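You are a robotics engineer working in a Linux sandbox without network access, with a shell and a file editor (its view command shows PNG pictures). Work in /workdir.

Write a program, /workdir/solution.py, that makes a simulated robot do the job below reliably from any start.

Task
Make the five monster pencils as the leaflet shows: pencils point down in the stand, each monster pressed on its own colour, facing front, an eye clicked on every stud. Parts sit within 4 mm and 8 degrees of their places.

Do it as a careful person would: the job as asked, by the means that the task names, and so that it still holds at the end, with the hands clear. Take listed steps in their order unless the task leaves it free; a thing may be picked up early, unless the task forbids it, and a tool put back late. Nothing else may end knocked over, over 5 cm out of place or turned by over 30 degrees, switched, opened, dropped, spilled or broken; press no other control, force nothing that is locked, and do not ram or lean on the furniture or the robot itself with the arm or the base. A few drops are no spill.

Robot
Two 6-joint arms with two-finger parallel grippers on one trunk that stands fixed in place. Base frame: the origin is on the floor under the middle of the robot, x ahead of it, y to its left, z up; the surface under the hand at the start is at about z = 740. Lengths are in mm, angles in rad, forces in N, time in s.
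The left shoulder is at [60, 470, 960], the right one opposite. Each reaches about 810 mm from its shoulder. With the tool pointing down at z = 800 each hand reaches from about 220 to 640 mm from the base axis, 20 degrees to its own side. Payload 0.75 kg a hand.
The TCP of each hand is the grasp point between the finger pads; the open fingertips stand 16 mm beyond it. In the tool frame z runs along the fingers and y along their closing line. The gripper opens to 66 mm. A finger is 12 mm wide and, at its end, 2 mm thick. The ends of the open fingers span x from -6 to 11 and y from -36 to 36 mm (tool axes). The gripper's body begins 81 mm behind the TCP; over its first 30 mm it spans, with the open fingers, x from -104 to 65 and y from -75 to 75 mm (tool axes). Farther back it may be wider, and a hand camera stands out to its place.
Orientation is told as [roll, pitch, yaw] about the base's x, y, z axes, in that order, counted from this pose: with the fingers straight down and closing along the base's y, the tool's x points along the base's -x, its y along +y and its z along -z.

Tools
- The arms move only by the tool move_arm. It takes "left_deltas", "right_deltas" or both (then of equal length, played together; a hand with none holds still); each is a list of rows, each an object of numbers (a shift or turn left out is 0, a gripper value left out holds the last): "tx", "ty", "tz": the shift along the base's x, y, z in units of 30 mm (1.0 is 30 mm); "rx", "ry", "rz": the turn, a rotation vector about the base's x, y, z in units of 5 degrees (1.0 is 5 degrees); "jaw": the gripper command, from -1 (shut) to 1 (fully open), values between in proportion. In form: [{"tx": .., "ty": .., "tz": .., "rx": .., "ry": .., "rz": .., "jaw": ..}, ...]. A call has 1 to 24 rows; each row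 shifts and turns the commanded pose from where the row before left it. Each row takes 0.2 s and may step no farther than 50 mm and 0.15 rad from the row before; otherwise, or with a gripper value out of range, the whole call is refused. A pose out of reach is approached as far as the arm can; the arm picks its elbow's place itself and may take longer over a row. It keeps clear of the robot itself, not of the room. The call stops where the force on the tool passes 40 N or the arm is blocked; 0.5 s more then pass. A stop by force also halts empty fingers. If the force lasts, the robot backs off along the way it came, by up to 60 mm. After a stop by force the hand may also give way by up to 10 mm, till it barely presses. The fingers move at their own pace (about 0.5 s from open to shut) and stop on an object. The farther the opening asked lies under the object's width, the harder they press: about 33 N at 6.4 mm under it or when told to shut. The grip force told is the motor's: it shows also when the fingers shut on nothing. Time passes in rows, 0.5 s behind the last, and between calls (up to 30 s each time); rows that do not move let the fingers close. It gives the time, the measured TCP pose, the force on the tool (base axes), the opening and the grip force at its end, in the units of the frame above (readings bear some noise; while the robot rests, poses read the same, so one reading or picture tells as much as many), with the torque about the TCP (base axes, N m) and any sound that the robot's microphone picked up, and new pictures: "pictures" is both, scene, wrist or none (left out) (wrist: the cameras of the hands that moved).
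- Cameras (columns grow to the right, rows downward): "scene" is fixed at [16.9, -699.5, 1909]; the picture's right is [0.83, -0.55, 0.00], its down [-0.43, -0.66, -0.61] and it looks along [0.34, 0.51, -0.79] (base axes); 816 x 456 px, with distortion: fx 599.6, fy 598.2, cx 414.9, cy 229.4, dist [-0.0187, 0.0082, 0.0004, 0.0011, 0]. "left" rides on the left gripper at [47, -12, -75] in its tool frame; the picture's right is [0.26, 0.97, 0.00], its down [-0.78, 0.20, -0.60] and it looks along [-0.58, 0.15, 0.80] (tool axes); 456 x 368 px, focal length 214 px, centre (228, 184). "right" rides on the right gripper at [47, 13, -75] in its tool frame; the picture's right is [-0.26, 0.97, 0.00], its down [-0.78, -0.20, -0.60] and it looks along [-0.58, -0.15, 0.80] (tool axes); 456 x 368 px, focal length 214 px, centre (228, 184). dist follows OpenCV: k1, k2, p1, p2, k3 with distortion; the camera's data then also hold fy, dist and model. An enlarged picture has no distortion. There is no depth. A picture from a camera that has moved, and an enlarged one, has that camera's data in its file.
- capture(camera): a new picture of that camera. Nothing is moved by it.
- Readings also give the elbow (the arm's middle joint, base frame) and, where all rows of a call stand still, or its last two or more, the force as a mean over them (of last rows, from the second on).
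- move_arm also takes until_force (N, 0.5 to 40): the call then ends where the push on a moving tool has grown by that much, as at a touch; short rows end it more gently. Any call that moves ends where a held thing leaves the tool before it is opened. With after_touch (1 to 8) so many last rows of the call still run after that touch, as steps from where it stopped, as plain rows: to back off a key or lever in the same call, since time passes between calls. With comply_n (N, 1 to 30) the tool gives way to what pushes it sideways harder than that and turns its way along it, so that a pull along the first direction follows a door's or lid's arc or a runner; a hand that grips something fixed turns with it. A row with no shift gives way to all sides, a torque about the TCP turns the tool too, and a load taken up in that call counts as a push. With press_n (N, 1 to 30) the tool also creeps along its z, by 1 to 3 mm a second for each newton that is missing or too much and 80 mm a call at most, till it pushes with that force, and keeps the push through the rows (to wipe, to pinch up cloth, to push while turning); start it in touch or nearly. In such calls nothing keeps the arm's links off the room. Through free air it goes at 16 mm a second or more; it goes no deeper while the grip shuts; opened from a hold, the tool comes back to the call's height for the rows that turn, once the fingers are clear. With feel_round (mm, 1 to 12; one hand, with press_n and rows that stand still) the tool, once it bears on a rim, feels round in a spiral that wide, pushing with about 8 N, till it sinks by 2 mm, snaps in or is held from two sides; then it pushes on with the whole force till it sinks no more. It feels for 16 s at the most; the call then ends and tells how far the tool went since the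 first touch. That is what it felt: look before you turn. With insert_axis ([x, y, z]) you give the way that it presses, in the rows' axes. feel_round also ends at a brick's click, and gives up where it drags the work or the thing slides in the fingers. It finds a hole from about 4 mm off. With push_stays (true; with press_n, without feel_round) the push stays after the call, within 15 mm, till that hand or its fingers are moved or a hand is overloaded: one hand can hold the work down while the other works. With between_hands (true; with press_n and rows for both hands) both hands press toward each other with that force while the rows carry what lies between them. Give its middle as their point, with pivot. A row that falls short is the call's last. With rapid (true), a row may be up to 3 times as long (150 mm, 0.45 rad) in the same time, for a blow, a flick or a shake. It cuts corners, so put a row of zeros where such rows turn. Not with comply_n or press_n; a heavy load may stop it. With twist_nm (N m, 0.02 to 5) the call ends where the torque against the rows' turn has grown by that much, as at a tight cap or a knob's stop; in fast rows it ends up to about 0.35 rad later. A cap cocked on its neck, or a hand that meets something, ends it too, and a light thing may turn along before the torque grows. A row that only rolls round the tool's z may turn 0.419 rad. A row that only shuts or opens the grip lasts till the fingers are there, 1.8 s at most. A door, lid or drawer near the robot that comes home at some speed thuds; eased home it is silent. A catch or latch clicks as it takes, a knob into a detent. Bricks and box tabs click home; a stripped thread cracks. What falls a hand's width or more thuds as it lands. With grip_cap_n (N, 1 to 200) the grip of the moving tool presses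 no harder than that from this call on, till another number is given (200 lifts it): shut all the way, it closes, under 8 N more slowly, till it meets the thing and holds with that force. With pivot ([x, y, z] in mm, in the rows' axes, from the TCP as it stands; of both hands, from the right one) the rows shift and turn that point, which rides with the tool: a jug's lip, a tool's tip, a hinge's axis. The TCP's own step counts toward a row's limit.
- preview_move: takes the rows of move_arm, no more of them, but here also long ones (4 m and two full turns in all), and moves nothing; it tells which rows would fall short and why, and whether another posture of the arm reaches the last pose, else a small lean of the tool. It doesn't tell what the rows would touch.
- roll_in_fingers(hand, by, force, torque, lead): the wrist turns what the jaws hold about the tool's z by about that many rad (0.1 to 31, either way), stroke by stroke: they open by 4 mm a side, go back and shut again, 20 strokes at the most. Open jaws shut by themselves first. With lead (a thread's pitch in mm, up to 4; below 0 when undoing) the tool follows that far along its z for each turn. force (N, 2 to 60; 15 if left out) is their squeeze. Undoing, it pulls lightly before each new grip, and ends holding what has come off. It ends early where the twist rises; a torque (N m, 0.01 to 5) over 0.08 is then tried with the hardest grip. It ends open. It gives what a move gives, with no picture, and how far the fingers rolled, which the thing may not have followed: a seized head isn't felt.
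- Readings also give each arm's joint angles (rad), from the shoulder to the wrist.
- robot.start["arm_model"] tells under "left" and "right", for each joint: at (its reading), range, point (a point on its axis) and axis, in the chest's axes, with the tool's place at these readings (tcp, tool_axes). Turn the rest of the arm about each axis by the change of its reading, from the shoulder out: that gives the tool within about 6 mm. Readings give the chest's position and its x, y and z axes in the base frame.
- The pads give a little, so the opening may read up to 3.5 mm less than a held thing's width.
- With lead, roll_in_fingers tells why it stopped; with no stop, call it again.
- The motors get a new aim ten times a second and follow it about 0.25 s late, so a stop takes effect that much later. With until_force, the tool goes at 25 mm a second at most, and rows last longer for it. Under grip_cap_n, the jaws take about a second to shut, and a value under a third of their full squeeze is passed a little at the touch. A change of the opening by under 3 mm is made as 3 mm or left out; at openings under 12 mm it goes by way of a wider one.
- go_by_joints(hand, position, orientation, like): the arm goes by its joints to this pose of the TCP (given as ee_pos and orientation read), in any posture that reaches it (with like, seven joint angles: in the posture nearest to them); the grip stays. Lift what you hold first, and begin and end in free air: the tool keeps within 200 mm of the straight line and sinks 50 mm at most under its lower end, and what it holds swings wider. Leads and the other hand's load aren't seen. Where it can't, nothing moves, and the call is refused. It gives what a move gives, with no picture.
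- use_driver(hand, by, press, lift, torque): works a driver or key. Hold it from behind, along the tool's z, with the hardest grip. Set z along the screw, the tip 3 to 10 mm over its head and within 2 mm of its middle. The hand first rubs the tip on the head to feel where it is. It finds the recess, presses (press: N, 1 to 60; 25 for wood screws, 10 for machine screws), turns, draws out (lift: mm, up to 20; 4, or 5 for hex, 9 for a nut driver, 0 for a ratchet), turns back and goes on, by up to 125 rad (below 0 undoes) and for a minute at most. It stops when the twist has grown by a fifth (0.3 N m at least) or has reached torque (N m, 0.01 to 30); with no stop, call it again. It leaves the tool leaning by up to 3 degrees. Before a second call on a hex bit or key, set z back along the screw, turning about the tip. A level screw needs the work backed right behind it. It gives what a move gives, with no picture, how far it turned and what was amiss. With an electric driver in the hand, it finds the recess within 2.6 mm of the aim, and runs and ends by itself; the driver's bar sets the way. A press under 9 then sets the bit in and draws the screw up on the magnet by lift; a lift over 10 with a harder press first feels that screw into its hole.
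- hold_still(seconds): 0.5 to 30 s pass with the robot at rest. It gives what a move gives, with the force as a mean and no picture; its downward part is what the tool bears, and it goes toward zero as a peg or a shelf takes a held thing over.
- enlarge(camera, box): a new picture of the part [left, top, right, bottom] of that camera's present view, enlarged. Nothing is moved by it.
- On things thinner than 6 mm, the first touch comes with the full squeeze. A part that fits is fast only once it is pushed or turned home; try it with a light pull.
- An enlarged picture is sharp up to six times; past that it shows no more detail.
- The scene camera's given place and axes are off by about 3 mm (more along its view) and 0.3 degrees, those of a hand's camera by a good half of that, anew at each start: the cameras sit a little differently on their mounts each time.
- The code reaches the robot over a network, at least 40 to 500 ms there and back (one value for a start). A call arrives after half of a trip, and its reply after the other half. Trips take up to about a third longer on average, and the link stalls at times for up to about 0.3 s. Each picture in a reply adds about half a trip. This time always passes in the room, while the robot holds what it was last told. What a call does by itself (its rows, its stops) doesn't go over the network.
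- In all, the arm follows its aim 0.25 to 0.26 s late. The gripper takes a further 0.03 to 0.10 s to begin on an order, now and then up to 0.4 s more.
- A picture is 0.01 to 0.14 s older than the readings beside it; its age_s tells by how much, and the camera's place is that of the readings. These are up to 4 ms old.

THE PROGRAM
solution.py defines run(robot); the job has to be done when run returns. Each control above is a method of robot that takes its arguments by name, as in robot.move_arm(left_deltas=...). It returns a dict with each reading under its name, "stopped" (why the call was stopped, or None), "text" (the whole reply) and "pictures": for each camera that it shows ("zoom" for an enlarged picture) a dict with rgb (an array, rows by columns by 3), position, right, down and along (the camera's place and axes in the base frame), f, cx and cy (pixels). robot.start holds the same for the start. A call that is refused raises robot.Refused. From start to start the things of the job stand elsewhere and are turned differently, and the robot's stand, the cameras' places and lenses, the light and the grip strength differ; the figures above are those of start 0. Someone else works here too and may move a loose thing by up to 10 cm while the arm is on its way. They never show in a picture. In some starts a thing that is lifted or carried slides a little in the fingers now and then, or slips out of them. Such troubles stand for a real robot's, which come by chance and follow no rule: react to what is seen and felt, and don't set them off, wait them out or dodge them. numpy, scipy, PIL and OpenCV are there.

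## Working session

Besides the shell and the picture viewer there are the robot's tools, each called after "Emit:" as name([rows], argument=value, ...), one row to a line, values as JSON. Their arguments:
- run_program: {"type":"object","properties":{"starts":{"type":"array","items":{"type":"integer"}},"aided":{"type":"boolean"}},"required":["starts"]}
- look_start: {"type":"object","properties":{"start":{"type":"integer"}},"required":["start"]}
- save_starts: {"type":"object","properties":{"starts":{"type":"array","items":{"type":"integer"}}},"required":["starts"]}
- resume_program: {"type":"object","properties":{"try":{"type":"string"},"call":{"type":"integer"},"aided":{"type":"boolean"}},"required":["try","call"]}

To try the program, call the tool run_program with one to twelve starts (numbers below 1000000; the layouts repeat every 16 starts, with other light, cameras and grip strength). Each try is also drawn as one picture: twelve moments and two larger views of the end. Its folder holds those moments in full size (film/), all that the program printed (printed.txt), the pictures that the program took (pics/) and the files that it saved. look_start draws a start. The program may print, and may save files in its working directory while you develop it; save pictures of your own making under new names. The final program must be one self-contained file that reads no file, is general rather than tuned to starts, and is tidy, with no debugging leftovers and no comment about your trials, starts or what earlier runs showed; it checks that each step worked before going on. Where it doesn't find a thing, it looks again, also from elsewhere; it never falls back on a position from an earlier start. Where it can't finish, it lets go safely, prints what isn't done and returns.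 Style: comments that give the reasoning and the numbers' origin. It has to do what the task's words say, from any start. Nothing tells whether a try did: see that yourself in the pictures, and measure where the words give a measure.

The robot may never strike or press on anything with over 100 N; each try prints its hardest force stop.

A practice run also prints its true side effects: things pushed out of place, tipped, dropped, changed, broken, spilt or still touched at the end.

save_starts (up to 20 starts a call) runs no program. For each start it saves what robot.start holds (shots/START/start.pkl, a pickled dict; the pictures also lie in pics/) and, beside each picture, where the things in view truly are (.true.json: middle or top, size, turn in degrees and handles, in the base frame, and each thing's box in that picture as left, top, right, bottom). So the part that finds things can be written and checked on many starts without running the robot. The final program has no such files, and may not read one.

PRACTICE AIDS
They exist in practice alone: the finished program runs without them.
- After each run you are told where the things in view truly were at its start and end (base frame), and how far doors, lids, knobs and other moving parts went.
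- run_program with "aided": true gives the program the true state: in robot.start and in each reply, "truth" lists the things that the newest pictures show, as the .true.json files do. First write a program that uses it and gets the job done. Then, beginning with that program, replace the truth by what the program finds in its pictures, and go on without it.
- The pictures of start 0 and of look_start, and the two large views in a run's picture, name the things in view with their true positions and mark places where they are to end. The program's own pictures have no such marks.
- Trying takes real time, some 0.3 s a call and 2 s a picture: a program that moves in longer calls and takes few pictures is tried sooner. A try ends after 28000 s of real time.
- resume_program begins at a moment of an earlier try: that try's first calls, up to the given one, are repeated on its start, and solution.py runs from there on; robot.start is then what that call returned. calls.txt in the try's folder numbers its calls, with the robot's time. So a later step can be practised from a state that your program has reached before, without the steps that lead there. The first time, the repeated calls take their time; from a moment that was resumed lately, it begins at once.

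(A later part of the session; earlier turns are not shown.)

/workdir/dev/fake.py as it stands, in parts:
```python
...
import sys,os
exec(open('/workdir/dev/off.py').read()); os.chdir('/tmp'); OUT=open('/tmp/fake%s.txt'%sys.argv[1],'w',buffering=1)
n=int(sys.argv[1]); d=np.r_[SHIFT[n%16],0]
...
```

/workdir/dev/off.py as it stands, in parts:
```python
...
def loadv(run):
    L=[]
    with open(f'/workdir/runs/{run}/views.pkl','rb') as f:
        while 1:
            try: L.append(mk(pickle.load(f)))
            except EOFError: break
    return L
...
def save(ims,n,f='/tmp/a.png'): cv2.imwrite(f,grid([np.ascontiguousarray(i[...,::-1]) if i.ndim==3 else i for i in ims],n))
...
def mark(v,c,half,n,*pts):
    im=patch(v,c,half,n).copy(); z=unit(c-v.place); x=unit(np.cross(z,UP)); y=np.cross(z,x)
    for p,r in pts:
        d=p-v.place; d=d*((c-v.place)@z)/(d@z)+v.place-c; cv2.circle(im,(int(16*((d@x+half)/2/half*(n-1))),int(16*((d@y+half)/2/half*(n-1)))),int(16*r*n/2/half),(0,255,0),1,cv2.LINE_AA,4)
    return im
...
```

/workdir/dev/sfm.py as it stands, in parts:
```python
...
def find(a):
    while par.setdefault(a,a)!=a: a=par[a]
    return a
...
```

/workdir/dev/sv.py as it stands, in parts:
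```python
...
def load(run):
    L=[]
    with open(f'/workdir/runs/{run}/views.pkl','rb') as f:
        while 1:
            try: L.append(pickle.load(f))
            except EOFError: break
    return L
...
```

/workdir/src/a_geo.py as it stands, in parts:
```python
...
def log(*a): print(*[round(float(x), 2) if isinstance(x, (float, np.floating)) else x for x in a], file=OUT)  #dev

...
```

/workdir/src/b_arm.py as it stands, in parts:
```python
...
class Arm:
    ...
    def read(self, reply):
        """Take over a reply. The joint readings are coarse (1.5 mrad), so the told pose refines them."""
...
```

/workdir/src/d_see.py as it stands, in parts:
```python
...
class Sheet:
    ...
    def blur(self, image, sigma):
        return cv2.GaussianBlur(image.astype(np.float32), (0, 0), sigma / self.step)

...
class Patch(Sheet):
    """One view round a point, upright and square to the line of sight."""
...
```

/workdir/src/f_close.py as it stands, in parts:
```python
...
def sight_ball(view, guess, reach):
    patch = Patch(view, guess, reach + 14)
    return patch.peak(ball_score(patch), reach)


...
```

```bash
cd /workdir; cat /tmp/drift.py | head -20; python3 /tmp/drift.py 043_start223 | cut -c1-220; awk '/== press_monster red/{c=1} /== press_eye/{c=0} c' runs/043_start223/o.txt | grep "monster \[\|turn \|^==\|yaw\|relaxed\|opened" | sed "s/array//g; s/  */ /g; s/('T', (/T/g; s/\[ /[/g" | cut -c1-170
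```

```text
import pickle,sys,glob,numpy as np,re
for run in sys.argv[1:]:
    f=open(f'/workdir/runs/{run}/views.pkl','rb'); V=[]
    while True:
        try: v=pickle.load(f); V.append((v['call'],v['tag'],v['truth']))
        except EOFError: break
    T={}
    for l in open(f'/workdir/runs/{run}/calls.txt'):
        m=re.match(r'\s*(\d+)\D+?([\d.]+)',l)
        if m: T[int(m[1])]=float(m[2])
    print(run)
    y0=np.mean([t['centre'][1] for t in V[-1][2] if t['name'].endswith('stand')] or [0]); y0=20+{7:0,9:0,0:0,1:0,3:0,8:0,10:0,12:0,2:50,5:50,6:100,14:100,13:100,15:100,11:100,4:150}[int(run.split('start')[1])%16]
    for k,c in enumerate(('green','purple','orange','blue','red')):
        last=None; out=[]
        for call,tag,tr in V:
            m=[t for t in tr or [] if t['name'].endswith('monster') and abs(t['centre'][1]-y0-66*(2-k))<25 and t['centre'][2]>925 and t['centre'][2]<932]
            p=[t for t in tr or [] if t['name'].endswith('pencil') and abs(t['centre'][1]-y0-66*(2-k))<25 and t['centre'][2]>835]
            if m:
                s=(m[0]['centre'][0],m[0]['centre'][1],m[0]['yaw']+90,m[0]['tilt'])
                if last is None or abs(s[2]-last[2])>=2 or abs(s[0]-last[0])+abs(s[1]-last[1])>=3:
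043_start223
  green 1357 ronG:426,246 y0 t3 p29 | 1731 monO:427,244 y1 t3 p30 | 2060 monB:428,242 y1 t4 p30
  purple 1639 ronP:432,183 y0 t3 p0 | 2160 ronB:435,182 y1 t4 p0 | 3185 eyeP:435,185 y0 t4 p0 | 3237 eyeP:434,190 y0 t5 p0 | 3266 eyeP:434,191 y2 t5 p1
  orange 1884 ronO:418,118 y-1 t2 p0 | 2328 ronR:416,117 y-1 t3 p0 | 3070 ronP:414,116 y-1 t4 p0 | 3421 eyeO:414,115 y-3 t4 p-1 | 3872 eyeO:414,118 y-2 t4 p0 | 4015 eyeO:414,122 y-2 t4 p0
  blue 2160 ronB:423,49 y1 t2 p-4 | 4015 eyeO:420,49 y1 t2 p-4 | 4303 eyeR:418,49 y3 t3 p-2
  red 2328 ronR:429,-11 y1 t2 p-26 | 2442 eyeG:431,-9 y14 t3 p-13 | 3390 eyeO:431,-8 y16 t4 p-11 | 3947 eyeO:432,-7 y18 t4 p-9 | 4237 eyeR:432,-7 y20 t4 p-7 | 4494 eyeR:431,-7 y13 t4 p-14 | 4668 finR:428,-4 y1 t4 p-26
== press_monster red monster time 2173.3
 monster [519.2 -176. 791.6] 5.61 pair 6.0 scores 0.67 0.58 0.36 miss 0.69 lean [0. 0.] ([514.0, -180.0, 792.0], 5.0, 0)
 yaw 0.0
 relaxed [432.9 -5.3 933.8] 1.66 [-7.3 -6.3 -2.7] 30.3 T[3.9, 5.7, 0.8]), 1, 2)
 opened [0.7 0.4 1.6] 48.5 T[3.9, 5.7, 4.8]), 1, 2)
== turn_front red monster time 2319.3
 monster [434.1 -6.2 927.3] 1.61 pair -0.34 scores 0.79 0.5 0.35 miss 0.95 lean [-0. 0.4] ([429.0, -11.0, 929.0], 1.0, 2)
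```

```bash
cd /workdir; python3 /tmp/drift.py 040_start160 040_start165 040_start167 040_start171 043_start209 043_start210 043_start214 | sed -E 's/ [0-9]+,-?[0-9]+ / /g; s/:[0-9]+,-?[0-9]+//g; s/ t[0-9]//g' | cut -c1-200
```

```text
040_start160
  green 2328 ronG y-2 p-14 | 3012 monB y-1 p-13 | 3671 eyeG y0 p-12 | 4452 eyeR y2 p-11
  purple 2647 ronP y1 p265 | 2934 monB y1 p265 | 3793 eyeP y1 p265 | 4360 eyeB y1 p265 | 4779 finB y3 p267
  orange 2846 ronO y-4 p0 | 3189 ronB y-4 p0 | 4091 eyeO y-4 p0 | 4257 eyeO y-3 p1 | 4676 finO y-1 p3
  blue 3189 ronB y3 p-61 | 4257 eyeO y4 p-60 | 4360 eyeB y4 p-60 | 4779 finB y-2 p-67
  red 3550 ronR y-3 p0 | 4452 eyeR y-3 p0
040_start165
  green 1234 ronG y2 p0 | 1707 monP y2 p0 | 3147 monR y2 p0
  purple 2197 ronP y7 p-24 | 2250 ronP y1 p-30
  orange 2737 ronO y6 p0 | 2802 ronO y1 p-5 | 3245 ronR y3 p-4 | 3658 eyeP y4 p-3 | 3851 eyeO y7 p0 | 4436 finO y-1 p-7
  blue 3003 ronB y5 p1 | 3064 ronB y1 p-3 | 3364 ronG y2 p-2 | 3745 eyeP y4 p0
  red 3245 ronR y-2 p0 | 3567 eyeP y-2 p0 | 4143 eyeR y-1 p0 | 4306 eyeR y7 p8 | 4569 finR y-2 p-1
040_start167
  green 1746 ronG y8 p-3 | 1806 ronG y5 p-6 | 1867 ronG y-1 p-12 | 2347 ronP y1 p-10 | 2628 ronO y3 p-8 | 2905 ronB y5 p-6 | 3363 ronG y7 p-4 | 3430 ronG y-3 p-14 | 3544 eyeG y-1 p-12 | 4319 eyeO y1 p
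  purple 2347 ronP y-4 p-1 | 2415 ronP y1 p4 | 2628 ronO y-1 p3 | 2905 ronB y-3 p1 | 3767 eyeP y-4 p0 | 4003 eyeP y-4 p0
  orange 2628 ronO y-2 p6 | 3089 monR y-3 p6 | 3767 eyeP y-4 p4 | 4118 eyeO y-6 p3 | 4319 eyeO y-13 p-5 | 4539 eyeR y-10 p-1 | 4861 finO y0 p9
  blue 2831 ronB y6 p30 | 2905 ronB y0 p25 | 3089 monR y2 p27 | 3198 ronR y4 p29 | 4962 finB y0 p25 | 5149 finR y2 p26
  red 3198 ronR y-1 p-54 | 3767 eyeP y-2 p-55 | 4624 eyeR y-4 p-57 | 5071 finR y-6 p-59
040_start171
  green 1397 ronG y1 p0 | 1653 penP y1 p0 | 3360 eyeG y1 p0 | 3418 eyeP y1 p0
  purple 1823 ronP y-1 p-1 | 2431 monO y-1 p0 | 3136 monR y-1 p0 | 3453 eyeP y-1 p0
  orange 2676 ronO y0 p-1 | 3696 eyeO y2 p1 | 3735 eyeO y1 p0 | 3862 eyeO y0 p-1 | 4114 eyeB y1 p0
  blue 2966 ronB y3 p0 | 3036 ronB y-1 p-4 | 4114 eyeB y-1 p-5
  red 3243 ronR y0 p-61 | 3614 eyeP y1 p-60 | 4211 eyeR y2 p-59 | 4417 eyeR y1 p-60 | 4493 eyeR y2 p-58
043_start209
  green 1134 ronG y2 p0 | 4579 monR y3 p1
  purple 3730 ronP y-2 p0 | 3953 ronO y-2 p0 | 4579 monR y-1 p1 | 5705 eyeP y-1 p1 | 6224 eyeR y-1 p1
  orange 3953 ronO y0 p-4 | 4712 monR y2 p-2 | 5465 eyeP y4 p0 | 5825 eyeO y4 p0 | 5967 eyeO y5 p1 | 6047 eyeO y3 p0 | 6139 eyeB y5 p1
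  blue 4127 ronB y0 p-28 | 4579 monR y1 p-28 | 5323 eyeG y0 p-29 | 6139 eyeB y1 p-28
  red 5168 ronR y-2 p-29 | 6139 eyeB y-2 p-29 | 6224 eyeR y-2 p-29
043_start210
  green 1432 ronG y1 p-1
  purple 1726 ronP y-1 p1 | 2259 monR y-1 p0 | 2673 eyeP y-2 p-1 | 2839 eyeP y-2 p-1
  orange 1914 ronO y-2 p0 | 2171 ronB y-2 p0 | 2976 eyeO y-2 p0
  blue 2171 ronB y1 p0 | 2806 eyeP y0 p0 | 3482 eyeB y0 p0
  red 2444 ronR y0 p-30 | 3171 eyeO y0 p-30
043_start214
  green 1238 ronG y0 p2 | 3569 eyeR y-1 p1
  purple 1533 ronP y0 p31 | 2043 ronB y-1 p30 | 2602 eyeP y1 p33 | 2994 eyeO y-1 p30 | 5027 eyeR y-1 p30
  orange 1865 ronO y2 p-4 | 2949 eyeO y3 p-3 | 2994 eyeO y10 p4 | 3569 eyeR y7 p1
  blue 2043 ronB y0 p30 | 3298 eyeB y0 p30 | 3684 eyeR y0 p30
  red 2236 ronR y-2 p1 | 2724 eyeO y-4 p0 | 2949 eyeO y-4 p0 | 4005 ronR y-6 p-2 | 4671 ronR y-4 p-1 | 4751 ronR y0 p4 | 4964 eyeR y-2 p2 | 4998 eyeR y-4 p0
```

```bash
cd /workdir; awk '/== press_eye red/{c++} c>=2' runs/043_start214/o.txt | grep "TROUBLE\|  grip \|readings\|gripped\|twice\|choose\|hover\|BLOCK\|CLICK" | sed "s/array//g; s/  */ /g; s/('T', (/T/g; s/\[ /[/g" | cut -c1-150 | head -60
```

```text
 choose 0.7 0.7 None
 grip white eye left az -40.0 tilt 44.0 slant 0.0 xz -0.69 cost 0.7
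 twice [304.6 286.4 759.8] d [1.3 -2.2 2.1] miss 0.11 scores 0.61 0.69
 readings say [-0.1 0.2 -0.1] picture [-1. 1.4 -0.7]
 gripped white eye 17.1 [-0.2 0.2 -0.5] [-1.2 1.6 -1.2] False
 twice [481.2 -16.3 950.4] d [2.4 0.8 0.7] miss 0.04 scores 0.43 0.51
 hover 1 [0. 0. 0.] False T[-2.2, 3.1, -0.6]), 1, 5)
 CLICK [2.3 -0. 0.4]
 choose 2.74 12.09 (([305. , 43. , 757.7]), np.float64(-90.0))
 grip white eye right az 170.0 tilt 12.0 slant 0.0 xz -0.21 cost 0.27
 twice [322.6 -201.2 759. ] d [-2. -0.7 1.3] miss 0.07 scores 0.85 0.96
 readings say [0.9 0. -1.2] picture [-0.3 0.1 -0.2]
 gripped white eye 17.1 [0.4 0.2 -0. ] [0.1 0.3 -0.2] False
 choose 1.47 1.47 None
 grip white eye left az -50.0 tilt 44.0 slant 0.0 xz -0.69 cost 1.47
 twice [304.4 39.2 758.5] d [0.7 -4.1 0.8] miss 0.07 scores 0.62 0.71
 readings say [-0. 0.2 0.5] picture [-0.9 3.5 -1. ]
 gripped white eye 17.1 [0.3 -0.1 -0.3] [-0.6 3.5 -1.3] False
TROUBLE the eye turned as the fingers closed 1692
 choose 1.63 1.63 None
 grip white eye left az -50.0 tilt 36.0 slant 0.0 xz -0.59 cost 1.63
 twice [306.5 38.3 758.6] d [0.1 -2.4 -1.6] miss 0.1 scores 0.77 0.77
 readings say [-0.4 -0.6 -0.1] picture [-0.7 3.1 -0.8]
 gripped white eye 17.1 [-0.1 -0.1 -0.1] [-0.8 3.1 -0.9] False
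 twice [483.1 4.8 949.3] d [0.1 0. 0. ] miss 0.03 scores 0.45 0.69
 hover 0 [0. 0. 0.] False T[-1.7, 1.3, -1.7]), 0, 5)
 BLOCKED
 twice [482.6 4.1 950. ] d [-0.4 -0.7 0.7] miss 0.16 scores 0.49 0.61
 hover 0 [0. 0. 0.] False T[-2.2, 0.7, -1. ]), -1, 5)
TROUBLE the eye has slid in the fingers 1760
 grip red monster right az 84.0 tilt 40.0 slant 0.0 xz -0.64 cost 1.85
 twice [482.9 -1.9 950.2] d [1.3 6.7 1.7] miss 0.48 scores 0.49 0.42
 readings say [0.6 0.1 0.7] picture [0.6 -3.2 -0.2]
 gripped red monster 31.2 [-0.1 -0.4 -0.3] [0.5 -0.3 0.3] T[-3.1, 6.1, -0.8]), -2, 5)
 choose 1.45 1.45 None
 grip white eye left az -50.0 tilt 44.0 slant 0.0 xz -0.69 cost 1.45
 twice [304.5 285.4 758.8] d [-0.8 -3.2 1.1] miss 0.17 scores 0.61 0.66
 readings say [-0.3 -0.2 -0.2] picture [-1. 3.9 -1.1]
 gripped white eye 17.1 [-0.2 0. -0.8] [-1.2 4. -1.9] False
TROUBLE the eye turned as the fingers closed 1854
 choose 1.45 1.45 None
 grip white eye left az -50.0 tilt 44.0 slant 0.0 xz -0.69 cost 1.45
 twice [307. 284.6 759.1] d [0.2 -0. -0.7] miss 0.03 scores 0.7 0.71
 readings say [0.6 0.1 -1.1] picture [-0.8 3.9 -1. ]
 gripped white eye 17.1 [0.4 -0.4 -0.2] [-0.5 3.5 -1.2] False
TROUBLE the eye turned as the fingers closed 1881
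 choose 1.46 1.46 None
 grip white eye left az -50.0 tilt 44.0 slant 0.0 xz -0.69 cost 1.46
 twice [308.5 283.2 759.6] d [0.6 0. -0.4] miss 0.16 scores 0.73 0.68
 readings say [0.3 0.4 0.3] picture [-0.5 2.7 -0.6]
 gripped white eye 17.1 [0.1 0.3 -0.3] [-0.4 3. -1. ] False
 twice [480.8 5.3 949.7] d [0.9 1.5 0.8] miss 0.08 scores 0.43 0.61
 hover 0 [0. 0. 0.] False T[-2.6, 1.9, -1.3]), -2, 4)
TROUBLE the eye has slid in the fingers 1906
 choose 1.43 1.43 None
 grip white eye left az -50.0 tilt 44.0 slant 0.0 xz -0.69 cost 1.43
 twice [304.8 247.6 759.3] d [-0.4 -2.5 1.6] miss 0.04 scores 0.6 0.61
 readings say [0.1 -0.1 -0.4] picture [-1.2 2.5 -1. ]
 gripped white eye 17.1 [0.5 0.3 0.2] [-0.7 2.8 -0.7] False
 twice [481.3 5.2 950. ] d [-0.3 -0.7 -1.2] miss 0.05 scores 0.42 0.67
```

```bash
cd /workdir; cat > /tmp/im.py <<'E'
exec(open('/workdir/dev/off.py').read())
L=[]
with open('/workdir/runs/%s/imprints.pkl'%sys.argv[1],'rb') as f:
    while 1:
        try: L.append(pickle.load(f))
        except EOFError: break
L=[l for l in L if l[1]=='eye']
pairs=[(a,b) for a,b in zip(L,L[1:]) if b[0]-a[0]==2]
print([a[0] for a,b in pairs])
ims=[]
for a,b in pairs[-12:]:
    for l in a,b:
        im=l[2].copy(); cv2.circle(im,(80,80),54,(0,255,0),1); cv2.putText(im,str(l[0]),(2,12),0,0.4,(255,255,0)); ims.append(im)
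save(ims,8)
E
python3 /tmp/im.py 043_start214
```

```text
[1008, 1058, 1116, 1173, 1231, 1275, 1334, 1336, 1338, 1340, 1375, 1446, 1513, 1573, 1635, 1685, 1724, 1847, 1874, 1895, 1985, 2047, 2143, 2175, 2311, 2408]
```

View /tmp/a.png

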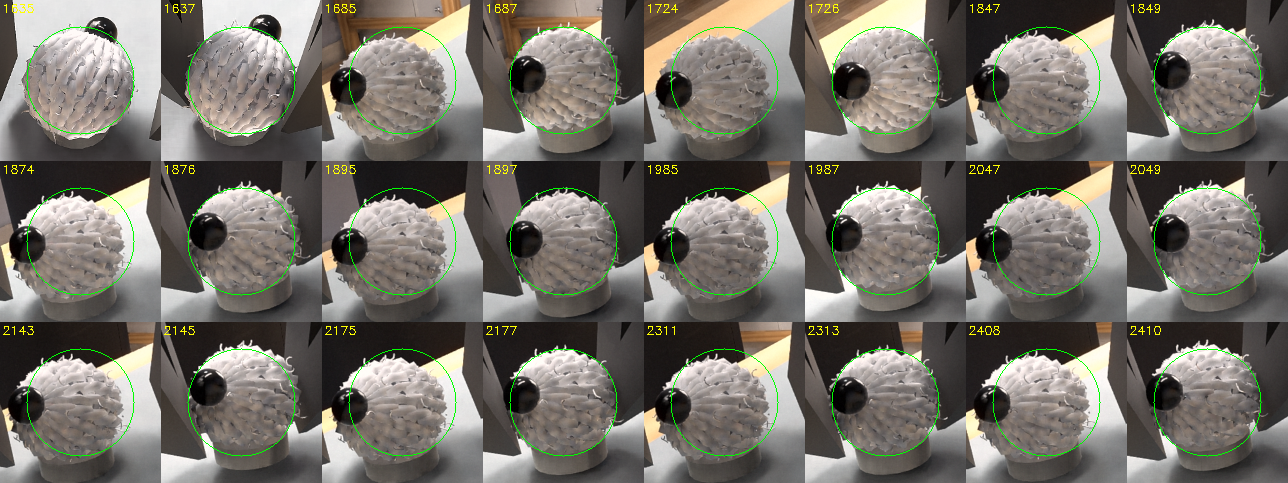

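```bash
cd /workdir; cat src/d_see.py | sed -n 1,175p | grep -n "class Patch" -A75; cat > /tmp/bl.py <<'E'
exec(open('/workdir/dev/off.py').read())
V=loadv('043_start214'); ims=[]
for call,p in ((1685,[304.4,39.2,758.5]),(1724,[306.5,38.3,758.6]),(1847,[304.5,285.4,758.8]),(1895,[308.5,283.2,759.6])):
    vs=[v for v in V if v.call<call][-2:]
    for v in vs: print(v.call,v.place); ims.append(mark(v,np.array(p),22,300,(np.array(p),9.5)))
save(ims,4)
E
python3 /tmp/bl.py
```

```text
101:class Patch(Sheet):
102-    """One view round a point, upright and square to the line of sight."""
103-
104-    def __init__(self, view, centre, half, step=0.2):
105-        self.sight = unit(centre - view.place)
106-        right = unit(np.cross(self.sight, UP))
107-        super().__init__(centre, [right, np.cross(right, self.sight)], half, step)
108-        self.view, self.open = view, view.sample(self.grid, view.open) > 0
109-        self.show(view.sample(self.grid))
110-
111-    def outline(self, size, *bodies):
112-        """A mask, `size` to each side, of how convex bodies (as points round the origin) show here."""
113-        mask = np.zeros(self.offsets(size).shape[:2], np.uint8)
114-        for body in bodies:
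115-            nearer = 1 / (1 + body @ self.sight / norm(self.centre - self.view.place))
116-            corners = (nearer[:, None] * body @ self.directions.T / self.step + len(mask) // 2) * 16
117-            cv2.fillConvexPoly(mask, cv2.convexHull(corners.round().astype(np.int32)), 1, shift=4)
118-        return mask
119-
120-    def disc(self, radius):
121-        return (norm(self.offsets(13 if radius > 5 else 5), axis=2) < radius).astype(np.uint8)
122-
123-    def contrast(self, feature, mask, rim):
124-        """Round each point: the feature just within the mask's edge, less that just outside it."""
125-        depth = [cv2.distanceTransform(m, cv2.DIST_L2, 5) * self.step for m in (mask, 1 - mask)]
126-        inside, outside = (self.mean(feature, (d > 0) & (d < rim)) for d in depth)
127-        return inside - outside
128-
129-    def seen_from(self, score, offset):
130-        """A score for a thing at this offset from a point, as a score for that point."""
131-        nearer = 1 / (1 + offset @ self.sight / norm(self.centre - self.view.place))
132-        shift = nearer * self.directions @ offset / self.step
133-        return cv2.warpAffine(score, np.c_[np.eye(2), -shift], score.shape[::-1])
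134-
135-    def shown_at(self, image, points):
136-        """An image of this patch, read where the points (a 2D array of them) show."""
137-        sight = points - self.view.place
138-        on_patch = self.view.place + sight * (norm(self.centre - self.view.place) / (sight @ self.sight))[..., None]
139-        at = (on_patch - self.centre) @ self.directions.T / self.step + len(image) // 2
140-        return cv2.remap(image, at.astype(np.float32), None, cv2.INTER_LINEAR)
141-
142-    def peak(self, score, reach):
143-        """The middle of the score's highest peak within reach of the centre, as a sighting."""
144-        score = np.where(norm(self.at, axis=2) <= reach, score, 0)
145-        top, height = self.best(score)
146-        weight = np.maximum(score - 0.85 * height, 0) * (norm(self.grid - top, axis=2) < 2) + 1e-12
147-        self.found = np.tensordot(weight / weight.sum(), self.grid), height  #dev
148-        return Sighting(self.view.place, np.tensordot(weight / weight.sum(), self.grid), height)
149-
150-
151-class Sighting(NamedTuple):
152-    """A line of sight from a camera through a point, and how plain the thing there was."""
153-    camera: np.ndarray
154-    point: np.ndarray
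155-    score: float
156-
157-    def nearest(self, point):
158-        ray = unit(self.point - self.camera)
159-        return self.camera + ray * (ray @ (point - self.camera))
160-
161-    def at_height(self, z):
162-        return self.camera + (self.point - self.camera) * (z - self.camera[2]) / (self.point[2] - self.camera[2])
163-
164-
165-def meeting(sightings, guess=None):
166-    """Where lines of sight meet, and by how much they miss; a guess settles what they leave open."""
167-    places = np.array([s.camera for s in sightings])
168-    rays = unit(np.array([s.point for s in sightings]) - places)
169-    if guess is None:
170-        point = crossing(places, rays)
171-    else:
172-        point = crossing(np.r_[places, [guess] * 3], np.r_[rays, np.eye(3)], [1.] * len(rays) + [1e-3] * 3)
173-    return point, norm(np.cross(point - places, rays), axis=1).max()
174-
175-
1674 [333.1 164.  832.9]
1676 [369.1 117.5 835.1]
1715 [329.7 147.1 853.7]
1717 [373.1 108.1 845.7]
1839 [344.  404.7 834.1]
1841 [385.3 358.5 830.4]
1887 [359.3 387.6 845.4]
1889 [394.6 338.  836.3]
```

View /tmp/a.png

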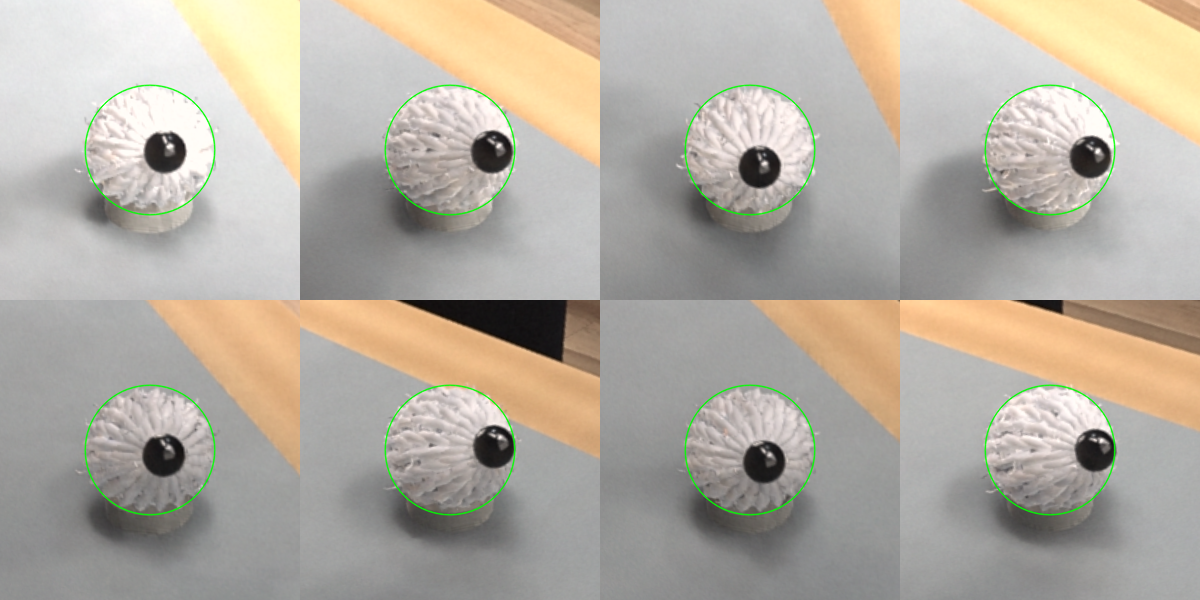

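```bash
cd /workdir; sed -n 1,100p src/d_see.py; cat > /tmp/im2.py <<'E'
exec(open('/workdir/dev/off.py').read())
import glob
def load(run):
    L=[]
    with open(run+'/imprints.pkl','rb') as f:
        while 1:
            try: L.append(pickle.load(f))
            except EOFError: break
    L=[l for l in L if l[1]=='eye']
    return [(a,b) for k,(a,b) in enumerate(zip(L,L[1:])) if b[0]-a[0]==2 and (k==0 or a[0]-L[k-1][0]>8)]
class Fake:
    place=np.array([-90.,0,0]); open=None
    def __init__(s,rgb): s.rgb=rgb
    def sample(s,pts,image='x'):
        if image is None: return np.ones(pts.shape[:2])
        d=np.array([[0,-1,0],[0,0,1.]]); at=(pts@s.dirs.T/0.175+80).astype(np.float32)
        return cv2.remap(s.rgb,at[...,0],at[...,1],cv2.INTER_LINEAR,borderMode=cv2.BORDER_REFLECT)
Fake.dirs=np.array([[0,-1,0],[0,0,1.]])
P=[]
for run in sorted(glob.glob('/workdir/runs/04[03]_*')):
    for a,b in load(run): P.append((run[-3:],a,b))
def grain(rgb):
    p=Patch(Fake(rgb),np.zeros(3),14,0.175); shade=np.log(p.grey+20); g=p.blur(shade,.8*p.step)-p.blur(shade,2.5*p.step); return g/(np.sqrt(p.blur(g**2,6*p.step))+.005)
def shift(a,b):
    m=cv2.matchTemplate(grain(b),grain(a)[40:-40,40:-40],cv2.TM_CCOEFF_NORMED); _,al,_,c=cv2.minMaxLoc(m); return (np.array(c)-40)*.175
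def show(find,sel):
    ims=[]
    for r,a,b in sel:
        for l in a,b:
            c,s=find(l[2]); im=l[2].copy(); cv2.circle(im,(int(16*(80+c[0]/.175)),int(16*(80+c[1]/.175))),16*54,(0,255,0),1,cv2.LINE_AA,4); cv2.putText(im,'%s %d %.2f'%(r,l[0],s),(2,12),0,0.4,(255,255,0)); ims.append(im)
    save(ims,8)
def find0(rgb):
    s=sight_ball(Fake(rgb),np.zeros(3),5); return Fake.dirs@s.point,s.score
E
cat > /tmp/im3.py <<'E'
exec(open('/tmp/im2.py').read())
print(len(P)); p=Patch(Fake(P[0][1][2]),np.zeros(3),14,0.175); print(p.directions)
show(find0,P[::4][:20])
E
python3 /tmp/im3.py
```

```text
# ---------------------------------------------------------------- what pictures show

# The leaflet's order, from the robot's left, with each colour's hue, the hue's spread (degrees)
# and its least saturation. Orange needs much, as wood has its hue; blue some, as the wall has.
COLOURS = {'green': (95, 40, 0.3), 'purple': (280, 30, 0.25), 'orange': (24, 9, 0.6),
           'blue': (220, 18, 0.38), 'red': (358, 13, 0.4)}


class Sheet:
    """Pictures resampled on a square grid of points, `step` apart along two unit directions."""

    def __init__(self, centre, directions, half, step):
        self.centre, self.directions, self.step = centre, np.array(directions), step
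        self.at = self.offsets(*np.broadcast_to(half, 2))
        self.grid = centre + self.at @ self.directions

    def offsets(self, across, along=None):
        ticks = [np.arange(-n, n + 1) * self.step for n in (int(across / self.step), int((along or across) / self.step))]
        return np.stack(np.meshgrid(*ticks), -1)

    def show(self, rgb):
        self.rgb = rgb.astype(np.float32)
        self.hue, self.saturation, self.value = np.moveaxis(cv2.cvtColor(self.rgb, cv2.COLOR_RGB2HSV), -1, 0)
        self.grey = self.rgb.mean(2)

    def blur(self, image, sigma):
        return cv2.GaussianBlur(image.astype(np.float32), (0, 0), sigma / self.step)

    def hued(self, colour, wider=1.):
        hue, spread, _ = COLOURS[colour]
        return ramp(np.abs((self.hue - hue + 180) % 360 - 180), 1.5 * wider * spread, wider * spread) * (self.value > 12)

    def tint(self, colour, wider=1.):
        least = COLOURS[colour][2]
        return self.hued(colour, wider) * ramp(self.saturation, least - 0.08, least + 0.08)

    def mean(self, image, where):
        """The mean of an image over a mask (made from `offsets`), laid round each grid point."""
        return cv2.filter2D(image.astype(np.float32), -1, where / where.sum(), borderType=cv2.BORDER_REPLICATE)

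    def ring(self, image, inner, outer, squash=1.):
        r = norm(self.offsets(outer) / [1, squash], axis=2)
        return self.mean(image, (r >= inner) & (r <= outer))

    def all_round(self, radius, squash=1.):
        """The darkest of eight spots on a circle round each point."""
        at = self.offsets(1.5 * radius) / [1, squash]
        return np.min([self.mean(self.grey, norm(at - radius * way, axis=2) < 0.33 * radius)
                       for way in turn(2, np.arange(8) * np.pi / 4)[:, :2, 0]], 0)

    def dark_spot(self, radius, around, squash=1.):
        """How much darker a disc round each point is than all on a circle `around` it, as a share."""
        return 1 - (self.ring(self.grey, 0, radius, squash) + 3) / (self.all_round(around, squash) + 3)

    def rim(self, shade, mask, sigma, faint):
        """Round each point: the share of a mask's outline across which the shade falls outward.

        A fall of `faint` for each mm counts half, and no stronger one counts more than whole.
        """
        slope, inward = (np.array(np.gradient(self.blur(image, sigma), self.step)) for image in (shade, mask))
        slope, inward = slope / (norm(slope, axis=0) + faint), inward / norm(inward, axis=0).sum()
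        return sum(cv2.filter2D(a, -1, b) for a, b in zip(slope, inward))

    def best(self, score):
        """The grid point with the highest score, and that score."""
        i = np.unravel_index(np.argmax(score), score.shape)
        return self.grid[i], score[i]


class Mosaic(Sheet):
    """The median of some views on a plane, level unless told; sharp for what lies in that plane."""

    def __init__(self, views, centre, half, step, directions=np.eye(3)[:2]):
        super().__init__(centre, directions, half, step)
        self.layers, self.usable = [], []
        for view in views:      # a view flatter than 25 degrees is mostly hidden by other things
            steep = np.abs(unit(self.grid - view.place) @ np.cross(*directions)) > 0.42
            self.usable.append(steep & (view.sample(self.grid, view.open) > 0))
            self.layers.append(np.where(self.usable[-1][..., None], view.sample(self.grid), np.uint8(255)))
        count, ranked = np.sum(self.usable, 0), np.sort(self.layers, axis=0)
        self.show(np.mean([np.take_along_axis(ranked, k[None, ..., None], 0)[0]
                           for k in (np.maximum(count - 1, 0) // 2, count // 2)], 0))
        self.seen = count >= min(2, len(views) // 3 + 1)

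    def agreement(self):
        """How well the views' fine detail coincides."""
        detail = []
        for layer, usable in zip(self.layers, self.usable):
            shade = np.log(layer + np.float32(20))
            inner = cv2.erode(usable.astype(np.uint8), np.ones((int(20 / self.step),) * 2))
            detail.append((shade - self.blur(shade, 4)) * inner[..., None])
        return (np.sum(detail, 0) ** 2).sum() - np.square(detail).sum()


def cylinder(radius, low, high, axes=np.eye(3)):
    """Points round both rims of a cylinder along the z of `axes`."""
    rim = radius * turn(2, np.arange(24) * np.pi / 12)[:, :, 0]
    return np.r_[rim + low * UP, rim + high * UP] @ axes.T


101
[[ 0. -1.  0.]
 [-0.  0.  1.]]
```

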